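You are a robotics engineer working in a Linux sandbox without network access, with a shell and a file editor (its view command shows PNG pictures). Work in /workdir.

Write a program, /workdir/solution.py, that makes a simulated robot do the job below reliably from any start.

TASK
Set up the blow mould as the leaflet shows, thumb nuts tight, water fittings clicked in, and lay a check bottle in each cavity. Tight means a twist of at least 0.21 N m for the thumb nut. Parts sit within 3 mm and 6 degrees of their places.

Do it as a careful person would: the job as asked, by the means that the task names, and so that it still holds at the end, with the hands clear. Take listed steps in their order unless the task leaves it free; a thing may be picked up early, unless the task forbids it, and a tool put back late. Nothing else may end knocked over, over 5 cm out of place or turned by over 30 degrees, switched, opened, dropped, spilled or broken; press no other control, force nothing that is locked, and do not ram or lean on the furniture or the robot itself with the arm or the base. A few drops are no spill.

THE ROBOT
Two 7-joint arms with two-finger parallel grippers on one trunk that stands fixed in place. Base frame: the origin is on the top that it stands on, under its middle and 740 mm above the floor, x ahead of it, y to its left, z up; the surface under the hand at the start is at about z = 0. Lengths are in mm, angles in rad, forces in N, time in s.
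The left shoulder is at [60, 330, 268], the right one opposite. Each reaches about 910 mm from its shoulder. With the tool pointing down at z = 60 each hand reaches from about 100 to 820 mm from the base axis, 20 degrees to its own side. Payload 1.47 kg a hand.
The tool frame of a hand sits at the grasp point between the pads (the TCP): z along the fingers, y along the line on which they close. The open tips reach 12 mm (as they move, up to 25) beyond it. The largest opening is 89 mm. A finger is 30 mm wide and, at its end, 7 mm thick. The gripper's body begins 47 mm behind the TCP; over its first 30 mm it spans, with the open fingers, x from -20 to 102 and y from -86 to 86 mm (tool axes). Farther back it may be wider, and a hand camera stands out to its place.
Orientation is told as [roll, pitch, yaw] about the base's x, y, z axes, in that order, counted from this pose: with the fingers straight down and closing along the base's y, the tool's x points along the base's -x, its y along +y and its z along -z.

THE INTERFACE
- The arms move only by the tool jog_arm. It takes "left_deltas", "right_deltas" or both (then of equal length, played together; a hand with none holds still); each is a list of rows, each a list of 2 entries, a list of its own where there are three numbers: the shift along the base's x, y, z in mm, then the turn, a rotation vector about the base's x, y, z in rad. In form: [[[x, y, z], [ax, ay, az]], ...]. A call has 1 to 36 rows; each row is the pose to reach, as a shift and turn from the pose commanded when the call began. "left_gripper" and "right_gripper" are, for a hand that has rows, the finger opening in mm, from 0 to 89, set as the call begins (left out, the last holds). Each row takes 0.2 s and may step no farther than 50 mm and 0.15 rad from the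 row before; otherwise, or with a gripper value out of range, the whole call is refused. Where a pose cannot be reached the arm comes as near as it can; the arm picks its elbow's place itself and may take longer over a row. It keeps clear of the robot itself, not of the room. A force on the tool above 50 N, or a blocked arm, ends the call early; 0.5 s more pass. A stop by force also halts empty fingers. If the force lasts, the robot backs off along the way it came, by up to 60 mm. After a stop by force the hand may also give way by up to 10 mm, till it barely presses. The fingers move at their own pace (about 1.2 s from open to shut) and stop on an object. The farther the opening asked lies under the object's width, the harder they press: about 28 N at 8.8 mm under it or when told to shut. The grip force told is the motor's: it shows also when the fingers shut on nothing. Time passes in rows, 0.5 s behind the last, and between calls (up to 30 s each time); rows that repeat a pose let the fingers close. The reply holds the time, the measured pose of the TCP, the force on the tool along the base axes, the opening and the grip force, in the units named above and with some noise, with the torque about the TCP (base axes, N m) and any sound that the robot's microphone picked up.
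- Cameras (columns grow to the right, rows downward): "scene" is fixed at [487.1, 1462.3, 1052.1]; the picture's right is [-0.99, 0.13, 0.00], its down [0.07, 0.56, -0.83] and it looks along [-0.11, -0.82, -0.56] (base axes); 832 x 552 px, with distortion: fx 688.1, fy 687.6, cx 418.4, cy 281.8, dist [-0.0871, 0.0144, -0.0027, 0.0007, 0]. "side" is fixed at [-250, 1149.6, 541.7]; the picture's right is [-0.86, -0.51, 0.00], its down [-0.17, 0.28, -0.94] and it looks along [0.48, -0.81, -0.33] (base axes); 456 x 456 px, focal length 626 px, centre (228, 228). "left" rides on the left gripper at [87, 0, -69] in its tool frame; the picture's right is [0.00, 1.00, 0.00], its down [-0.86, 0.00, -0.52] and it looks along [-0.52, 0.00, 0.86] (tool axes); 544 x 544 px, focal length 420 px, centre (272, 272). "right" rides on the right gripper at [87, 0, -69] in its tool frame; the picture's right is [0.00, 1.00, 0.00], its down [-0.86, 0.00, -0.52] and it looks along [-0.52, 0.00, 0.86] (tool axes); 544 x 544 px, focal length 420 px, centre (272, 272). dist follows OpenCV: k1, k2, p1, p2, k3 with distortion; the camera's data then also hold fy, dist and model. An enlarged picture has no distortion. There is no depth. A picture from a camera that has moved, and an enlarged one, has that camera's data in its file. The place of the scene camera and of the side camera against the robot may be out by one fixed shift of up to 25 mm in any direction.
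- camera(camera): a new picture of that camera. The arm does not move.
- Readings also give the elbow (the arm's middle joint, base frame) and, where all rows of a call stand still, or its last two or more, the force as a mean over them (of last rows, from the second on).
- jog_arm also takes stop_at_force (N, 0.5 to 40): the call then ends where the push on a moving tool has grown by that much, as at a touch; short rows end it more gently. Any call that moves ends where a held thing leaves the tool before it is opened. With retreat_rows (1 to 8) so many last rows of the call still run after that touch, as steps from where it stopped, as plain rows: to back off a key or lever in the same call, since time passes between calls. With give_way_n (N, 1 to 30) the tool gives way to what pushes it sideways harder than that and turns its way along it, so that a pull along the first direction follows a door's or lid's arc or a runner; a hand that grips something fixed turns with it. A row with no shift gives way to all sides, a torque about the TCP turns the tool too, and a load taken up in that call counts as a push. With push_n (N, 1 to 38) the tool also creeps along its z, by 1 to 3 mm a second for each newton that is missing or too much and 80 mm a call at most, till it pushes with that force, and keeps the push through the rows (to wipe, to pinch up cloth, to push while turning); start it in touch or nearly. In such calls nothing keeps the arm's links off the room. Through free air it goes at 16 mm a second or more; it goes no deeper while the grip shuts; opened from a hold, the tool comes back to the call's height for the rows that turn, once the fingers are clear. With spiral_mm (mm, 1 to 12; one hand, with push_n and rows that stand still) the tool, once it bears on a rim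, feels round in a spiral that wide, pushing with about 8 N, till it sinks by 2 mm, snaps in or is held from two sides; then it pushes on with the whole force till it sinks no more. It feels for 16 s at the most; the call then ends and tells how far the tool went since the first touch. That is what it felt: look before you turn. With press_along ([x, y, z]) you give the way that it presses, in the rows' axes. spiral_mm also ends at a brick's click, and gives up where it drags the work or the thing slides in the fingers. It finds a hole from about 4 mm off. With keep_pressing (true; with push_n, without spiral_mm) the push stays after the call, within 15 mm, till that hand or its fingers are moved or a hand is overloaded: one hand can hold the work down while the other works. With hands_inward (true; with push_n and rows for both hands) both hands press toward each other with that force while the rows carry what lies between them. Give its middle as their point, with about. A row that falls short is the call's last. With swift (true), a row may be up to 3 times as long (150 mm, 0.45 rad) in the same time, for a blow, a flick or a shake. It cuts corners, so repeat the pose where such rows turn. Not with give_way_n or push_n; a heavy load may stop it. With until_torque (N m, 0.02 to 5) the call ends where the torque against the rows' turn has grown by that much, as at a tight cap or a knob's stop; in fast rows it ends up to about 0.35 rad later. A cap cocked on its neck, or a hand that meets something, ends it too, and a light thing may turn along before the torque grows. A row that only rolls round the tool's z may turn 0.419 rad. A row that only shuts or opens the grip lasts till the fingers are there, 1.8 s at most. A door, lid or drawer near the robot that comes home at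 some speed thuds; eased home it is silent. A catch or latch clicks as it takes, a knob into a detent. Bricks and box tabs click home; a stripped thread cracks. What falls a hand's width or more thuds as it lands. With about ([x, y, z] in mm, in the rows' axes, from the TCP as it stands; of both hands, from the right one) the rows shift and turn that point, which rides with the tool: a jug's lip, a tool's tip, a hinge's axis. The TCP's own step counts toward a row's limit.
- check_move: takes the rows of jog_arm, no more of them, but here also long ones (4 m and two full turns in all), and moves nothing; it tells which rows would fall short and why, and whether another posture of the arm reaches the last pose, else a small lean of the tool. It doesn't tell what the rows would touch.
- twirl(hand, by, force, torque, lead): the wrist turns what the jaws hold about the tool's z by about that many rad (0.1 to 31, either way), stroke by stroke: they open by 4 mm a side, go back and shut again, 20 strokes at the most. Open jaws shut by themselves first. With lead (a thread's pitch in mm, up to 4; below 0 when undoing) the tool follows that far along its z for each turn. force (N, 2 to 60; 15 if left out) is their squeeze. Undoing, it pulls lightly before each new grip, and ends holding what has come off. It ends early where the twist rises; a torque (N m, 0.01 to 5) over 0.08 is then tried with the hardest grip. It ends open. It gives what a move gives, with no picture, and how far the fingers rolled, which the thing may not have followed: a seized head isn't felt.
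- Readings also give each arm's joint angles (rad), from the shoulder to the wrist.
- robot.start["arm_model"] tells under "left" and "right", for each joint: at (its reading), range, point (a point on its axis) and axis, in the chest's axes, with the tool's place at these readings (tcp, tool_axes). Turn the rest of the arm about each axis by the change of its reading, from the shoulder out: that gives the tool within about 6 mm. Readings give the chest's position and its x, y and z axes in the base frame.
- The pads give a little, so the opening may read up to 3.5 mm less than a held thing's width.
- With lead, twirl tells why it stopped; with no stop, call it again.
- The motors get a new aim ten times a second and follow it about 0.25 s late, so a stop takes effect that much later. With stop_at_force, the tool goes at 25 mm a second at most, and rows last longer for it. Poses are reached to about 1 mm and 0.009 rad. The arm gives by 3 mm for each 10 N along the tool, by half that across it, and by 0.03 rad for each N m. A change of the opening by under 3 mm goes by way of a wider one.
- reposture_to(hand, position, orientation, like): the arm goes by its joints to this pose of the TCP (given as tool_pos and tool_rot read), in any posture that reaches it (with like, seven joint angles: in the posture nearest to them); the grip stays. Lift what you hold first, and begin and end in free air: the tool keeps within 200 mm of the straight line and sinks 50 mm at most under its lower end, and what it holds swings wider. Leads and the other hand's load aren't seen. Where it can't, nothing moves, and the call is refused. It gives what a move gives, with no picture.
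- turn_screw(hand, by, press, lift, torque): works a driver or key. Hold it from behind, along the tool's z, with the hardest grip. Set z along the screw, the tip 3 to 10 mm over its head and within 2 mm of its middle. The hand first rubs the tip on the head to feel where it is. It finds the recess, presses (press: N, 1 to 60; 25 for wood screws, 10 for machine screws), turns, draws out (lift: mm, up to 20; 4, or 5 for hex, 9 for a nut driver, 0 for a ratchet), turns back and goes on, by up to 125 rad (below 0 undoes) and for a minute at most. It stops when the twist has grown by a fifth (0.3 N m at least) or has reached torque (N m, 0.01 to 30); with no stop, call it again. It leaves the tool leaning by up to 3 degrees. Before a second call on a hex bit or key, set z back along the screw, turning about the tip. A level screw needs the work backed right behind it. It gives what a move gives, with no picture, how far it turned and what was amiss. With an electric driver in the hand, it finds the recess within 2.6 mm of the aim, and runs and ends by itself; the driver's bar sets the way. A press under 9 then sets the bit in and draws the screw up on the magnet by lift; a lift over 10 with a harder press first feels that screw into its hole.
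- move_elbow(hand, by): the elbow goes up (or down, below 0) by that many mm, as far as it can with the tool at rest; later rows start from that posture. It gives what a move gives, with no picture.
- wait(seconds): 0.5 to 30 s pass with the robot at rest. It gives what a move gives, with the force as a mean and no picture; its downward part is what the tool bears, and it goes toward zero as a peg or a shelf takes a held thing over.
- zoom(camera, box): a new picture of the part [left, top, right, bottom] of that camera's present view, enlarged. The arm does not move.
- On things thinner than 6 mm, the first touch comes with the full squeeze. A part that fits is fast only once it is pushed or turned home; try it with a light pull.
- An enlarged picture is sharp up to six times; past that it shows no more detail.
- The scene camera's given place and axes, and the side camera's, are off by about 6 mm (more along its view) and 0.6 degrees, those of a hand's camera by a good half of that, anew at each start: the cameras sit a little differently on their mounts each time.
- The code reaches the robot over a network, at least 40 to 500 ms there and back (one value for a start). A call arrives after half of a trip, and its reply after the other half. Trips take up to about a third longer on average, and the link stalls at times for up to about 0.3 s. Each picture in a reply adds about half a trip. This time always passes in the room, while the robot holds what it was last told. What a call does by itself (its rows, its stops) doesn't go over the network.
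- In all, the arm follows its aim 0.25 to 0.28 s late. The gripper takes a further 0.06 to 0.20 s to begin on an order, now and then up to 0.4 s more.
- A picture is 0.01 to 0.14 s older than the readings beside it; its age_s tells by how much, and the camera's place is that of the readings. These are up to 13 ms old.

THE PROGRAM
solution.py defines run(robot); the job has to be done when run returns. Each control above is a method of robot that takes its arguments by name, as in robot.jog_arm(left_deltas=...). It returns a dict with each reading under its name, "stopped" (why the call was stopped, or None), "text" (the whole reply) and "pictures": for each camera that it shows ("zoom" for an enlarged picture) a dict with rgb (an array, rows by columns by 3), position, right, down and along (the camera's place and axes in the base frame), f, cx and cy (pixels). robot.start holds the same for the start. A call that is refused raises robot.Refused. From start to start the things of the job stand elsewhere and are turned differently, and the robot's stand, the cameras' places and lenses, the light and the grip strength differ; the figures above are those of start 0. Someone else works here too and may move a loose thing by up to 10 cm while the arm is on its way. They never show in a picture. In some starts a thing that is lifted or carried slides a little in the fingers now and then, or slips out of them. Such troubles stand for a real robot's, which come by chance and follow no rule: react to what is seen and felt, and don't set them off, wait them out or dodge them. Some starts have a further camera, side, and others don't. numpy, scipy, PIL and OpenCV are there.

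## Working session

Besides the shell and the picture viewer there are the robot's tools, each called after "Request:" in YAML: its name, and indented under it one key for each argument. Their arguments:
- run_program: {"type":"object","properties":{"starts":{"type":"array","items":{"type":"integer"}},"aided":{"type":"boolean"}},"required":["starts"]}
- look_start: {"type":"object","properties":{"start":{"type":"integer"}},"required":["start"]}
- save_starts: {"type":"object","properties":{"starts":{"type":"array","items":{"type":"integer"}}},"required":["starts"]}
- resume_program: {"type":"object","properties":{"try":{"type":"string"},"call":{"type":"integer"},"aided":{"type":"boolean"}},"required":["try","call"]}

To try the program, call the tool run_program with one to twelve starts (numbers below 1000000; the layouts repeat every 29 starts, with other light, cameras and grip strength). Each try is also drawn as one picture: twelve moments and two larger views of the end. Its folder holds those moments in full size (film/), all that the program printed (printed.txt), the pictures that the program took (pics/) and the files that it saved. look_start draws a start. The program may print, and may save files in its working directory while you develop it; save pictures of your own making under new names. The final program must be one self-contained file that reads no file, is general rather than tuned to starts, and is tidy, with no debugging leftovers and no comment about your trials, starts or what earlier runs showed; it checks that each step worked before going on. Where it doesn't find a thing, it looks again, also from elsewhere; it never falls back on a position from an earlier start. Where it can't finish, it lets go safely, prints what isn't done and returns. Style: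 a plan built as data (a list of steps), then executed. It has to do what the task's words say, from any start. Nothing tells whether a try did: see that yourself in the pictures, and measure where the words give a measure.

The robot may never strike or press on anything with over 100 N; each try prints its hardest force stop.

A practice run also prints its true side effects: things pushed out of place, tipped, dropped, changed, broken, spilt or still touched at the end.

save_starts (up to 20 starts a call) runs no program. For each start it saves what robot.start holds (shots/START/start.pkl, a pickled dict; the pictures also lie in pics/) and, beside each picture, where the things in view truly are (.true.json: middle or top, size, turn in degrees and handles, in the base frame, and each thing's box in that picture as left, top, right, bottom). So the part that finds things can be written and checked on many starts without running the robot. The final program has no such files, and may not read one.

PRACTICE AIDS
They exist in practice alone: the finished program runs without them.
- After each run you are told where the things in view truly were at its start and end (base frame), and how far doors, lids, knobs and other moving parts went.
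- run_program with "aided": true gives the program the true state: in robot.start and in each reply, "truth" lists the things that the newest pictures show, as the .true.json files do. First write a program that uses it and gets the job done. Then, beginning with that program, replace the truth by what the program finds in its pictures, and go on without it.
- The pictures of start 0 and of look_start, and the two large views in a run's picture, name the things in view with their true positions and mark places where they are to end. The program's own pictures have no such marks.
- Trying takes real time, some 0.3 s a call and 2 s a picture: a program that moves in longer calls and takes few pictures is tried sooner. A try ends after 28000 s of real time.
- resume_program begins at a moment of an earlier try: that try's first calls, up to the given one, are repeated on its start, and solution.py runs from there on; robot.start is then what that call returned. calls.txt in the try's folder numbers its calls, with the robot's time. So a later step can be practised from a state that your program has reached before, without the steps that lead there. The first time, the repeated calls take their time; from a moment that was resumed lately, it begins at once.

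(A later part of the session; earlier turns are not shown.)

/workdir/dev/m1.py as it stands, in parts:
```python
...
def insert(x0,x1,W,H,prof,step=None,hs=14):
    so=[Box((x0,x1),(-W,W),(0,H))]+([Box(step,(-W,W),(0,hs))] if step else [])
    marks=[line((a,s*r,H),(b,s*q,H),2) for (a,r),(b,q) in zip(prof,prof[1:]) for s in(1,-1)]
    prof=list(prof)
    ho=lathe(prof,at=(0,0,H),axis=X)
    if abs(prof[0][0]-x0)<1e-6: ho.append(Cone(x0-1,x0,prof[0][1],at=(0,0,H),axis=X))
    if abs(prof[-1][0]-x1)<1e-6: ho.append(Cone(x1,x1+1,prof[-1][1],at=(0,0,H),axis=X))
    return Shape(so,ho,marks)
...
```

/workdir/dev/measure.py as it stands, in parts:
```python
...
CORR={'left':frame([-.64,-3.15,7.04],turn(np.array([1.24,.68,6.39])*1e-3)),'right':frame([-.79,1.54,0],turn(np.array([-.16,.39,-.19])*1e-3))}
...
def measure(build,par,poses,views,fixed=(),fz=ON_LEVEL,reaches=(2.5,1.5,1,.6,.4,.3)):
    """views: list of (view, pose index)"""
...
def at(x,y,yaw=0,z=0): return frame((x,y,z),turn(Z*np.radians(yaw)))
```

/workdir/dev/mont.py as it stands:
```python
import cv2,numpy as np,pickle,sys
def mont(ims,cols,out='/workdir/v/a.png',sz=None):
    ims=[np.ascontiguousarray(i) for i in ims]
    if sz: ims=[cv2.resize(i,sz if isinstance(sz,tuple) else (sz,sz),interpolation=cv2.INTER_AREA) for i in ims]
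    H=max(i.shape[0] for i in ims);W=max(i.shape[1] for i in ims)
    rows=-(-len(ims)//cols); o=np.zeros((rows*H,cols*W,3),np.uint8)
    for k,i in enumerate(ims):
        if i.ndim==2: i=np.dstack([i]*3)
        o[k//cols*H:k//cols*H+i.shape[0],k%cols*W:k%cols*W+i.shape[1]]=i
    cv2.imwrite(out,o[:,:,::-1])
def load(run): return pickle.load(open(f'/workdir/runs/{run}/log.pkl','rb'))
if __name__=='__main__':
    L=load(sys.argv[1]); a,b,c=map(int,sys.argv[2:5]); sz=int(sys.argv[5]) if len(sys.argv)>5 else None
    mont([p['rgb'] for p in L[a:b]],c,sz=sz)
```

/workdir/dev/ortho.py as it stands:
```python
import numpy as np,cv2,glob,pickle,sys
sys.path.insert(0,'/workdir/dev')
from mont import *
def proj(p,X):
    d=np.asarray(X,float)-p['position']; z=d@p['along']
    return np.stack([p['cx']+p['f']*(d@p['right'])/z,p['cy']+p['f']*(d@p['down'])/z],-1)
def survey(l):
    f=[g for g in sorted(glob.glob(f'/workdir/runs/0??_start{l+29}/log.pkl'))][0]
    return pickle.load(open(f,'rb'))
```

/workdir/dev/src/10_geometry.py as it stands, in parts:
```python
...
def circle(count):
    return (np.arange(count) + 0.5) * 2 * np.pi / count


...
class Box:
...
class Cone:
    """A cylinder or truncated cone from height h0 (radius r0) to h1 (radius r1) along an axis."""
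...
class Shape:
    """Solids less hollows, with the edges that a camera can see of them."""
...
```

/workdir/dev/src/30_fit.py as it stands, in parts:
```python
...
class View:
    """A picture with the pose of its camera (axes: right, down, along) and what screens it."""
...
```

Request:
run_program:
  starts: [0]
  aided: true

```text
start 0: the program ran to its end; ended at 35 s after 28 calls; force stops 0; side effects: none; picture: runs/016_start0/film.png
truly, at the start (base frame, mm): base insert middle [375.0, 320.0, 19.0], turned -179.0 degrees; base insert middle [265.0, 438.0, 19.0], turned 93.0 degrees; body insert middle [122.0, 65.0, 19.0], turned -82.0 degrees; body insert middle [127.0, 200.0, 19.0], turned -66.0 degrees; neck insert middle [235.0, 290.0, 19.0], turned 119.0 degrees; neck insert middle [474.0, 439.0, 19.0], turned 177.0 degrees; clamp bar middle [449.0, 101.0, 16.0], turned -87.0 degrees; guide pin middle [132.0, -72.0, 28.0], turned 15.0 degrees; guide bush middle [395.0, -116.0, 18.0], turned 48.0 degrees; check bottle middle [383.0, -221.0, 42.0], turned -90.0 degrees; clamp bar middle [513.0, 104.0, 16.0], turned -87.0 degrees; guide pin middle [424.0, -398.0, 28.0], turned 158.0 degrees; guide bush middle [467.0, -364.0, 18.0], turned -88.0 degrees; check bottle middle [383.0, -301.0, 42.0], turned -90.0 degrees; blue water fitting middle [467.0, -73.0, 18.0], turned 152.0 degrees; thumb nut middle [133.0, -208.0, 7.0], turned -129.0 degrees
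truly, at the end (base frame, mm): base insert middle [375.0, 320.0, 19.0], turned -179.0 degrees; base insert middle [265.0, 438.0, 19.0], turned 93.0 degrees; body insert middle [122.0, 65.0, 19.0], turned -82.0 degrees; body insert middle [127.0, 200.0, 19.0], turned -66.0 degrees; neck insert middle [235.0, 290.0, 19.0], turned 119.0 degrees; neck insert middle [474.0, 439.0, 19.0], turned 177.0 degrees; clamp bar middle [449.0, 101.0, 16.0], turned -87.0 degrees; guide pin middle [132.0, -72.0, 28.0], turned 15.0 degrees; guide bush middle [395.0, -116.0, 18.0], turned 48.0 degrees; check bottle middle [383.0, -221.0, 42.0], turned -90.0 degrees; clamp bar middle [513.0, 104.0, 16.0], turned -87.0 degrees; guide pin middle [424.0, -398.0, 28.0], turned 158.0 degrees; guide bush middle [467.0, -364.0, 18.0], turned -88.0 degrees; check bottle middle [383.0, -301.0, 42.0], turned -90.0 degrees; blue water fitting middle [467.0, -73.0, 18.0], turned 152.0 degrees; thumb nut middle [133.0, -208.0, 7.0], turned -129.0 degrees
rep [-0.2 -0.1  0.3] [4. 0. 2.] t 1.9
wait [-0.3 -0.1  0.2] [2. 2. 0.] t 3.2
wait [-0.3 -0.1  0.2] [2. 2. 0.] t 4.5
still [-0.3 -0.1  0.2] [2. 2. 0.] t 5.5
still [-0.3 -0.1  0.2] [2. 2. 0.] t 6.5
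still [-0.3 -0.1  0.2] [2. 2. 0.] t 7.5
x.3 [ 0.5 -0.1  0.2] [2. 2. 0.] t 8.5
x.3 [ 0.1 -0.2  0.3] [2. 2. 0.] t 9.5
x.3 [-0.2 -0.2  0.3] [2. 2. 0.] t 10.5
y-.5 [-0.2  0.3  0.3] [2. 2. 0.] t 11.5
y-.5 [-0.4 -0.2  0. ] [2. 2. 0.] t 12.5
y-.5 [-0.4  0.3  0. ] [2. 2. 0.] t 13.5
z-3 [-0.2  0.3 -0.1] [2. 2. 0.] t 14.5
z-3 [-0.4  0.3 -0.3] [2. 2. 0.] t 15.4
z-3 [-0.6  0.7 -0.2] [3. 2. 0.] t 16.5
z-20 [-0.5 -0.6  0.4] [3. 2. 0.] t 17.6
 wait [-0.4 -0.6  0.7] [2. 2. 0.] t 18.9
z-20 [-1.  -1.   0.2] [3. 0. 0.] t 20.1
 wait [-0.8 -0.7  0.2] [2. 2. 0.] t 21.4
z+20 hold [-0.3 -0.3 -0.5] [2. 2. 0.] t 23.0
 wait [-0.4 -0.3 -0.5] [2. 2. 0.] t 24.3
z+20 hold [-0.  -0.8  0.2] [2. 2. 0.] t 25.9
 wait [-0.1 -0.7  0. ] [2. 2. 0.] t 27.1
z-20 guard [ 0.1  0.1 -0.2] [3. 2. 0.] t 28.9
z-20 guard [-0.6  0.3 -0.5] [2. 0. 0.] t 30.7
z-20 guard [ 0.3 -0.3 -0.4] [2. 2. 0.] t 32.5
rep [ 0.3 -0.2 -0.1] [2. 2. 0.] t 33.5
rep [ 0.3 -0.2 -0.1] [2. 2. 0.] t 34.5
```

```bash
cd /workdir; cat > dev/m3.py <<'E'
exec(open('/workdir/dev/measure.py').read())
L=load('011_start0'); V=[View(p,CORR[p['hand']]) for p in L]
M=load('006_start0'); W=[View(p,CORR[p['hand']]) for p in M]
I=load('014_start0'); U=[View(p,CORR[p['hand']]) for p in I]
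def flange(a,b,h,bx,by,br,bh):
    so=[Box((-100,100),(-150,150),(0,40)),Box((-a,a),(-b,b),(0,h))]
    for x in(1,-1):
        for y in(1,-1): so.append(Cone(h,bh,br,at=(x*bx,y*by,0)))
    return Shape(so,pitch=2)
ims=[]
ims+=measure(flange,dict(a=68,b=172,h=8,bx=50,by=161,br=7,bh=14),[at(305,50.6)],[(U[i],0) for i in (31,32,6,39)]+[(w,0) for w in W[:8]],reaches=(3,2.5,1.5,1,.6))[:2]
def tray(a,b,h,x0,x1,y0,y1,y2,y3,rh,px,py0,py1,pr,ph,hx,hr,sr):
    so=[Box((-a,a),(-b,b),(0,h))]; ho=[]
    for s in(1,-1):
        so+=[Box((x0,x1),(s*y0,s*y1),(h,rh)),Box((x0,x1),(s*y2,s*y3),(h,rh))]
    for y in(py0,py1):
        so.append(Cone(h,ph,pr,at=(px,y,0)))
        for c in((px,-y,sr),(hx,y,hr),(hx,-y,hr)): ho+=[Cone(6,h,c[2],at=(c[0],c[1],0)),Cone(h-1,h+1,c[2],at=(c[0],c[1],0))]
    return Shape(so,ho,pitch=2)
ims+=measure(tray,dict(a=115,b=100,h=18,x0=38,x1=79,y0=19,y1=24,y2=56,y3=61,rh=28,px=-77,py0=25,py1=75,pr=3,ph=28,hx=-24,hr=6,sr=5),[at(318,-260)],[(V[i],0) for i in (23,21,22,24)]+[(U[39],0),(U[30],0)],reaches=(5,4,2.5,1.5,1,.6))[:5]
def rest(a,y0,y1,h,w,h2):
    return Shape([Box((-a,a),(s*y0,s*y1),(0,h)) for s in(1,-1)]+[Box((-w,w),(-y0,y0),(0,h2))])
ims+=measure(rest,dict(a=55,y0=65,y1=75,h=12,w=6,h2=4),[at(481.2,103.2,2.8)],[(V[12],0),(V[13],0),(U[41],0)],reaches=(3,2.5,1.5,1,.6))[:1]
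mont(ims,4,sz=450)
E
time python dev/m3.py
```

```text
flange {'a': 69.14, 'b': 170.03, 'h': 7.66, 'bx': 50.05, 'by': 161.04, 'br': 7.27, 'bh': 11.3} [([305.1, 50.6, 0.0], np.float64(0.1))] [0.46, 0.69, 0.77, 0.69, 0.88, 0.92, 0.87, 0.89, 0.92, 0.89, 0.72, 0.89]
tray {'a': 113.82, 'b': 104.41, 'h': 18.04, 'x0': 38.9, 'x1': 77.98, 'y0': 18.29, 'y1': 23.55, 'y2': 56.29, 'y3': 61.54, 'rh': 24.26, 'px': -77.94, 'py0': 25.48, 'py1': 76.0, 'pr': 3.4, 'ph': 30.33, 'hx': -21.06, 'hr': 5.12, 'sr': 4.82} [([316.8, -260.1, 0.0], np.float64(0.2))] [0.55, 0.62, 0.78, 0.6, 0.65, 0.63]
rest {'a': 54.67, 'y0': 65.28, 'y1': 74.82, 'h': 12.0, 'w': 5.47, 'h2': 4.77} [([481.3, 103.4, 0.0], np.float64(2.9))] [0.63, 0.36, 0.72]
real	0m19.734s
user	0m18.996s
sys	0m0.784s
```

View /workdir/v/a.png

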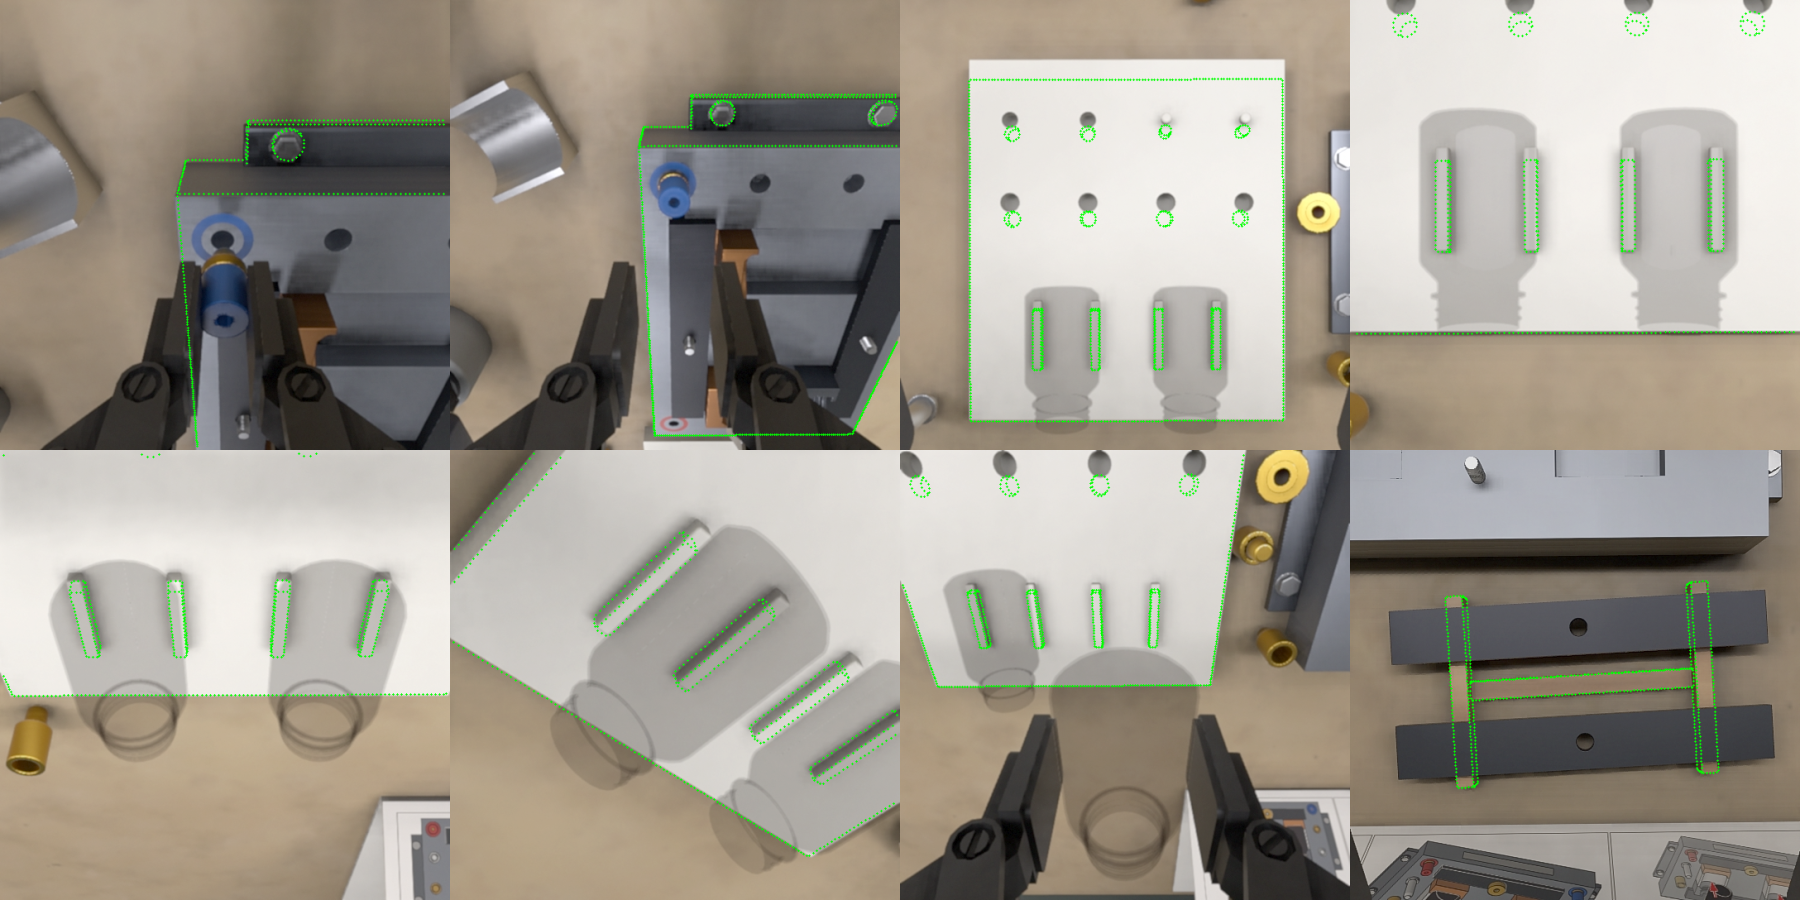

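```bash
cd /workdir; python - <<'E'
s=open('dev/m3.py').read()
s=s.replace("dict(a=115,b=100,h=18,x0=38,x1=79,y0=19,y1=24,y2=56,y3=61,rh=28,px=-77,py0=25,py1=75,pr=3,ph=28,hx=-24,hr=6,sr=5),[at(318,-260)]","dict(a=120,b=104.5,h=18,x0=39,x1=84,y0=18.5,y1=23.5,y2=56.5,y3=61.5,rh=26,px=-80,py0=26,py1=78,pr=3,ph=28,hx=-25,hr=6,sr=5),[at(310.6,-260)]")
s=s.replace("ims+=measure(flange","#").replace("ims+=measure(rest","#")
exec(s)
from ortho import survey
import collections
names=collections.Counter()
for l in range(29):
    seen={}
    for p in survey(l):
        tr=p['truth']; tr=tr['things'] if isinstance(tr,dict) else tr
        for t in tr or []:
            if not any(k in t['name'] for k in('insert','guide','nut','fitting','clamp bar','bottle')): seen[t['name']]=t
    print(l,[(k,t.get('centre'),t.get('size'),t.get('yaw')) for k,t in seen.items()]) if l<4 else None
E
python - <<'E'
import sys; sys.path.insert(0,'/workdir/dev')
from ortho import *
import pickle
ims=[]
d=pickle.load(open('/workdir/shots/0/start.pkl','rb'))
p=d['pictures']['side']; im=cv2.resize(p['rgb'],None,fx=2,fy=2)
def gridl(im,p,s,pts,col):
    for X in pts:
        u=proj(p,X)*s; cv2.circle(im,(int(u[0]),int(u[1])),2,col,-1)
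gridl(im,p,2,[(x,0,z) for x in(-60,-30,0,30,60) for z in range(0,700,50)],(255,0,0))
gridl(im,p,2,[(x,330,z) for x in(0,60,120) for z in range(0,300,50)],(0,0,255))
ims.append(im)
p=d['pictures']['scene']; im=cv2.resize(p['rgb'],None,fx=2.2,fy=2.2)
gridl(im,p,2.2,[(x,300,z) for x in range(550,801,50) for z in range(0,301,50)],(255,0,0))
ims.append(im[150:1062,350:1262])
mont(ims,2)
E
```

```text
tray {'a': 120.15, 'b': 104.87, 'h': 18.68, 'x0': 40.76, 'x1': 84.29, 'y0': 18.31, 'y1': 23.6, 'y2': 56.33, 'y3': 61.61, 'rh': 24.1, 'px': -79.75, 'py0': 25.95, 'py1': 77.74, 'pr': 2.61, 'ph': 24.54, 'hx': -24.48, 'hr': 6.21, 'sr': 5.27} [([309.7, -260.0, 0.0], np.float64(0.1))] [0.86, 0.85, 0.84, 0.8, 0.88, 0.69]
0 []
1 []
2 []
3 []
```

View /workdir/v/a.png

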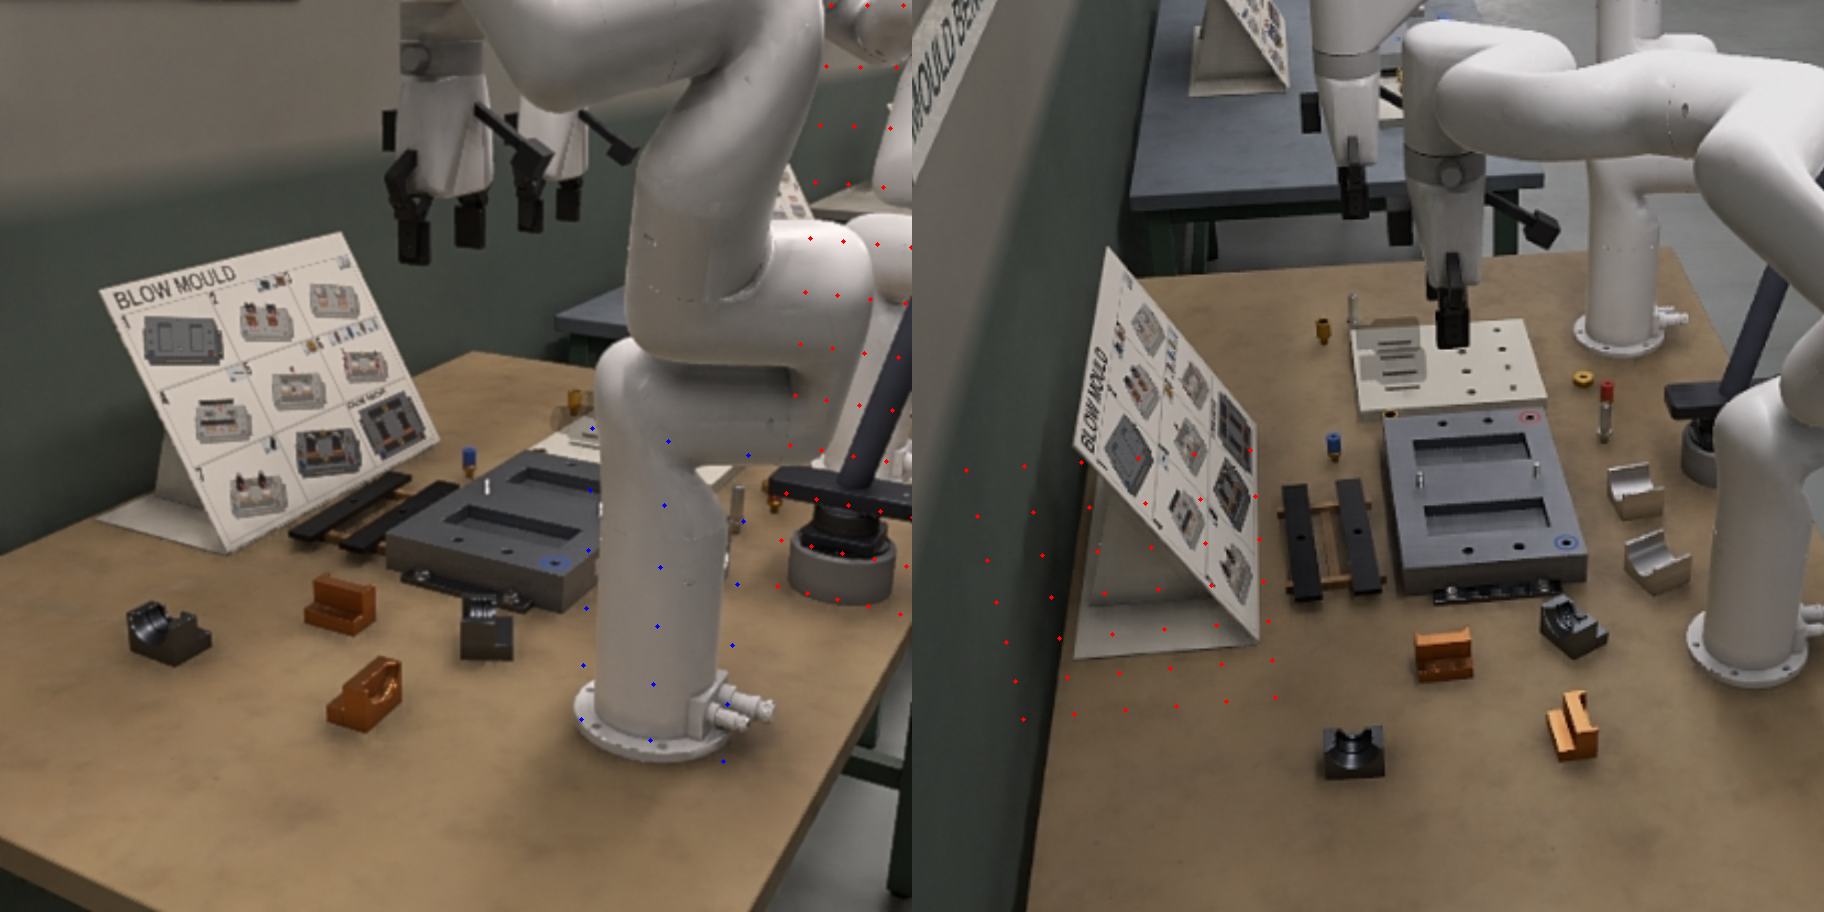

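```bash
cd /workdir; python - <<'E'
import sys; sys.path.insert(0,'/workdir/dev')
from ortho import *
import pickle
np.set_printoptions(precision=0,suppress=True)
d=pickle.load(open('/workdir/shots/0/start.pkl','rb'))
def ray(p,u):
    x=np.array([(u[0]-p['cx'])/p['f'],(u[1]-p['cy'])/p['f']])
    if 'dist' in p: x=cv2.undistortPoints(x.reshape(1,1,2),np.eye(3),np.array(p['dist']))[0,0]
    r=x[0]*np.array(p['right'])+x[1]*np.array(p['down'])+np.array(p['along']); return np.array(p['position']),r/np.linalg.norm(r)
def tri(a,b):
    R=[ray(d['pictures']['side'],np.array(a)/2),ray(d['pictures']['scene'],(np.array(b)+[350-912,150])/2.2)]
    A=sum(np.eye(3)-np.outer(r,r) for o,r in R); B=sum((np.eye(3)-np.outer(r,r))@o for o,r in R); return np.linalg.solve(A,B)
for n,a,b in(('tl',(100,289),(1073,445)),('tr',(341,232),(1107,246)),('bl',(229,551),(1257,639)),('br',(440,441),(1257,425)),('foot',(96,519),(1074,658)),('blue ring',(554,563),(1566,543)),('bracket',(776,467),(1668,386)),('pole low',(853,485),(1735,392)),('pole',(897,350),(1774,290)),('table corner',(472,351),(1120,276))): print(n,tri(a,b))
# top-down mosaics of a few layouts
from scipy.spatial.transform import Rotation
ims=[]
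xs=np.arange(-150,820,2.5); ys=np.arange(-1000,900,2.5)
G=np.stack(np.meshgrid(xs,ys,[0.],indexing='ij'),-1)[:,:,0]
for l in (3,9,14,18,22,27):
    st=[]
    for p in survey(l):
        u=proj(p,G).astype(np.float32); im=cv2.remap(p['rgb'].astype(np.float32),u,None,cv2.INTER_LINEAR,borderValue=(np.nan,)*3)
        im[(u[...,1]>345)&(abs(u[...,0]-272)>130)]=np.nan; st.append(im)
    m=np.nan_to_num(np.nanmedian(st,0)).astype(np.uint8); m[::40]//=2; m[:,::40]//=2; ims.append(m)
mont(ims,2)
E
```

```text
tl [720. 240. 278.]
tr [ 722. -188.  278.]
bl [569. 236.  18.]
br [ 568. -184.   19.]
foot [759. 240.  15.]
blue ring [230. 158.  53.]
bracket [ 77. -35. 123.]
pole low [ -2. -20. 121.]
pole [-30.  -7. 261.]
table corner [ 773. -626.   18.]<stdin>:24: RuntimeWarning: All-NaN slice encountered
```

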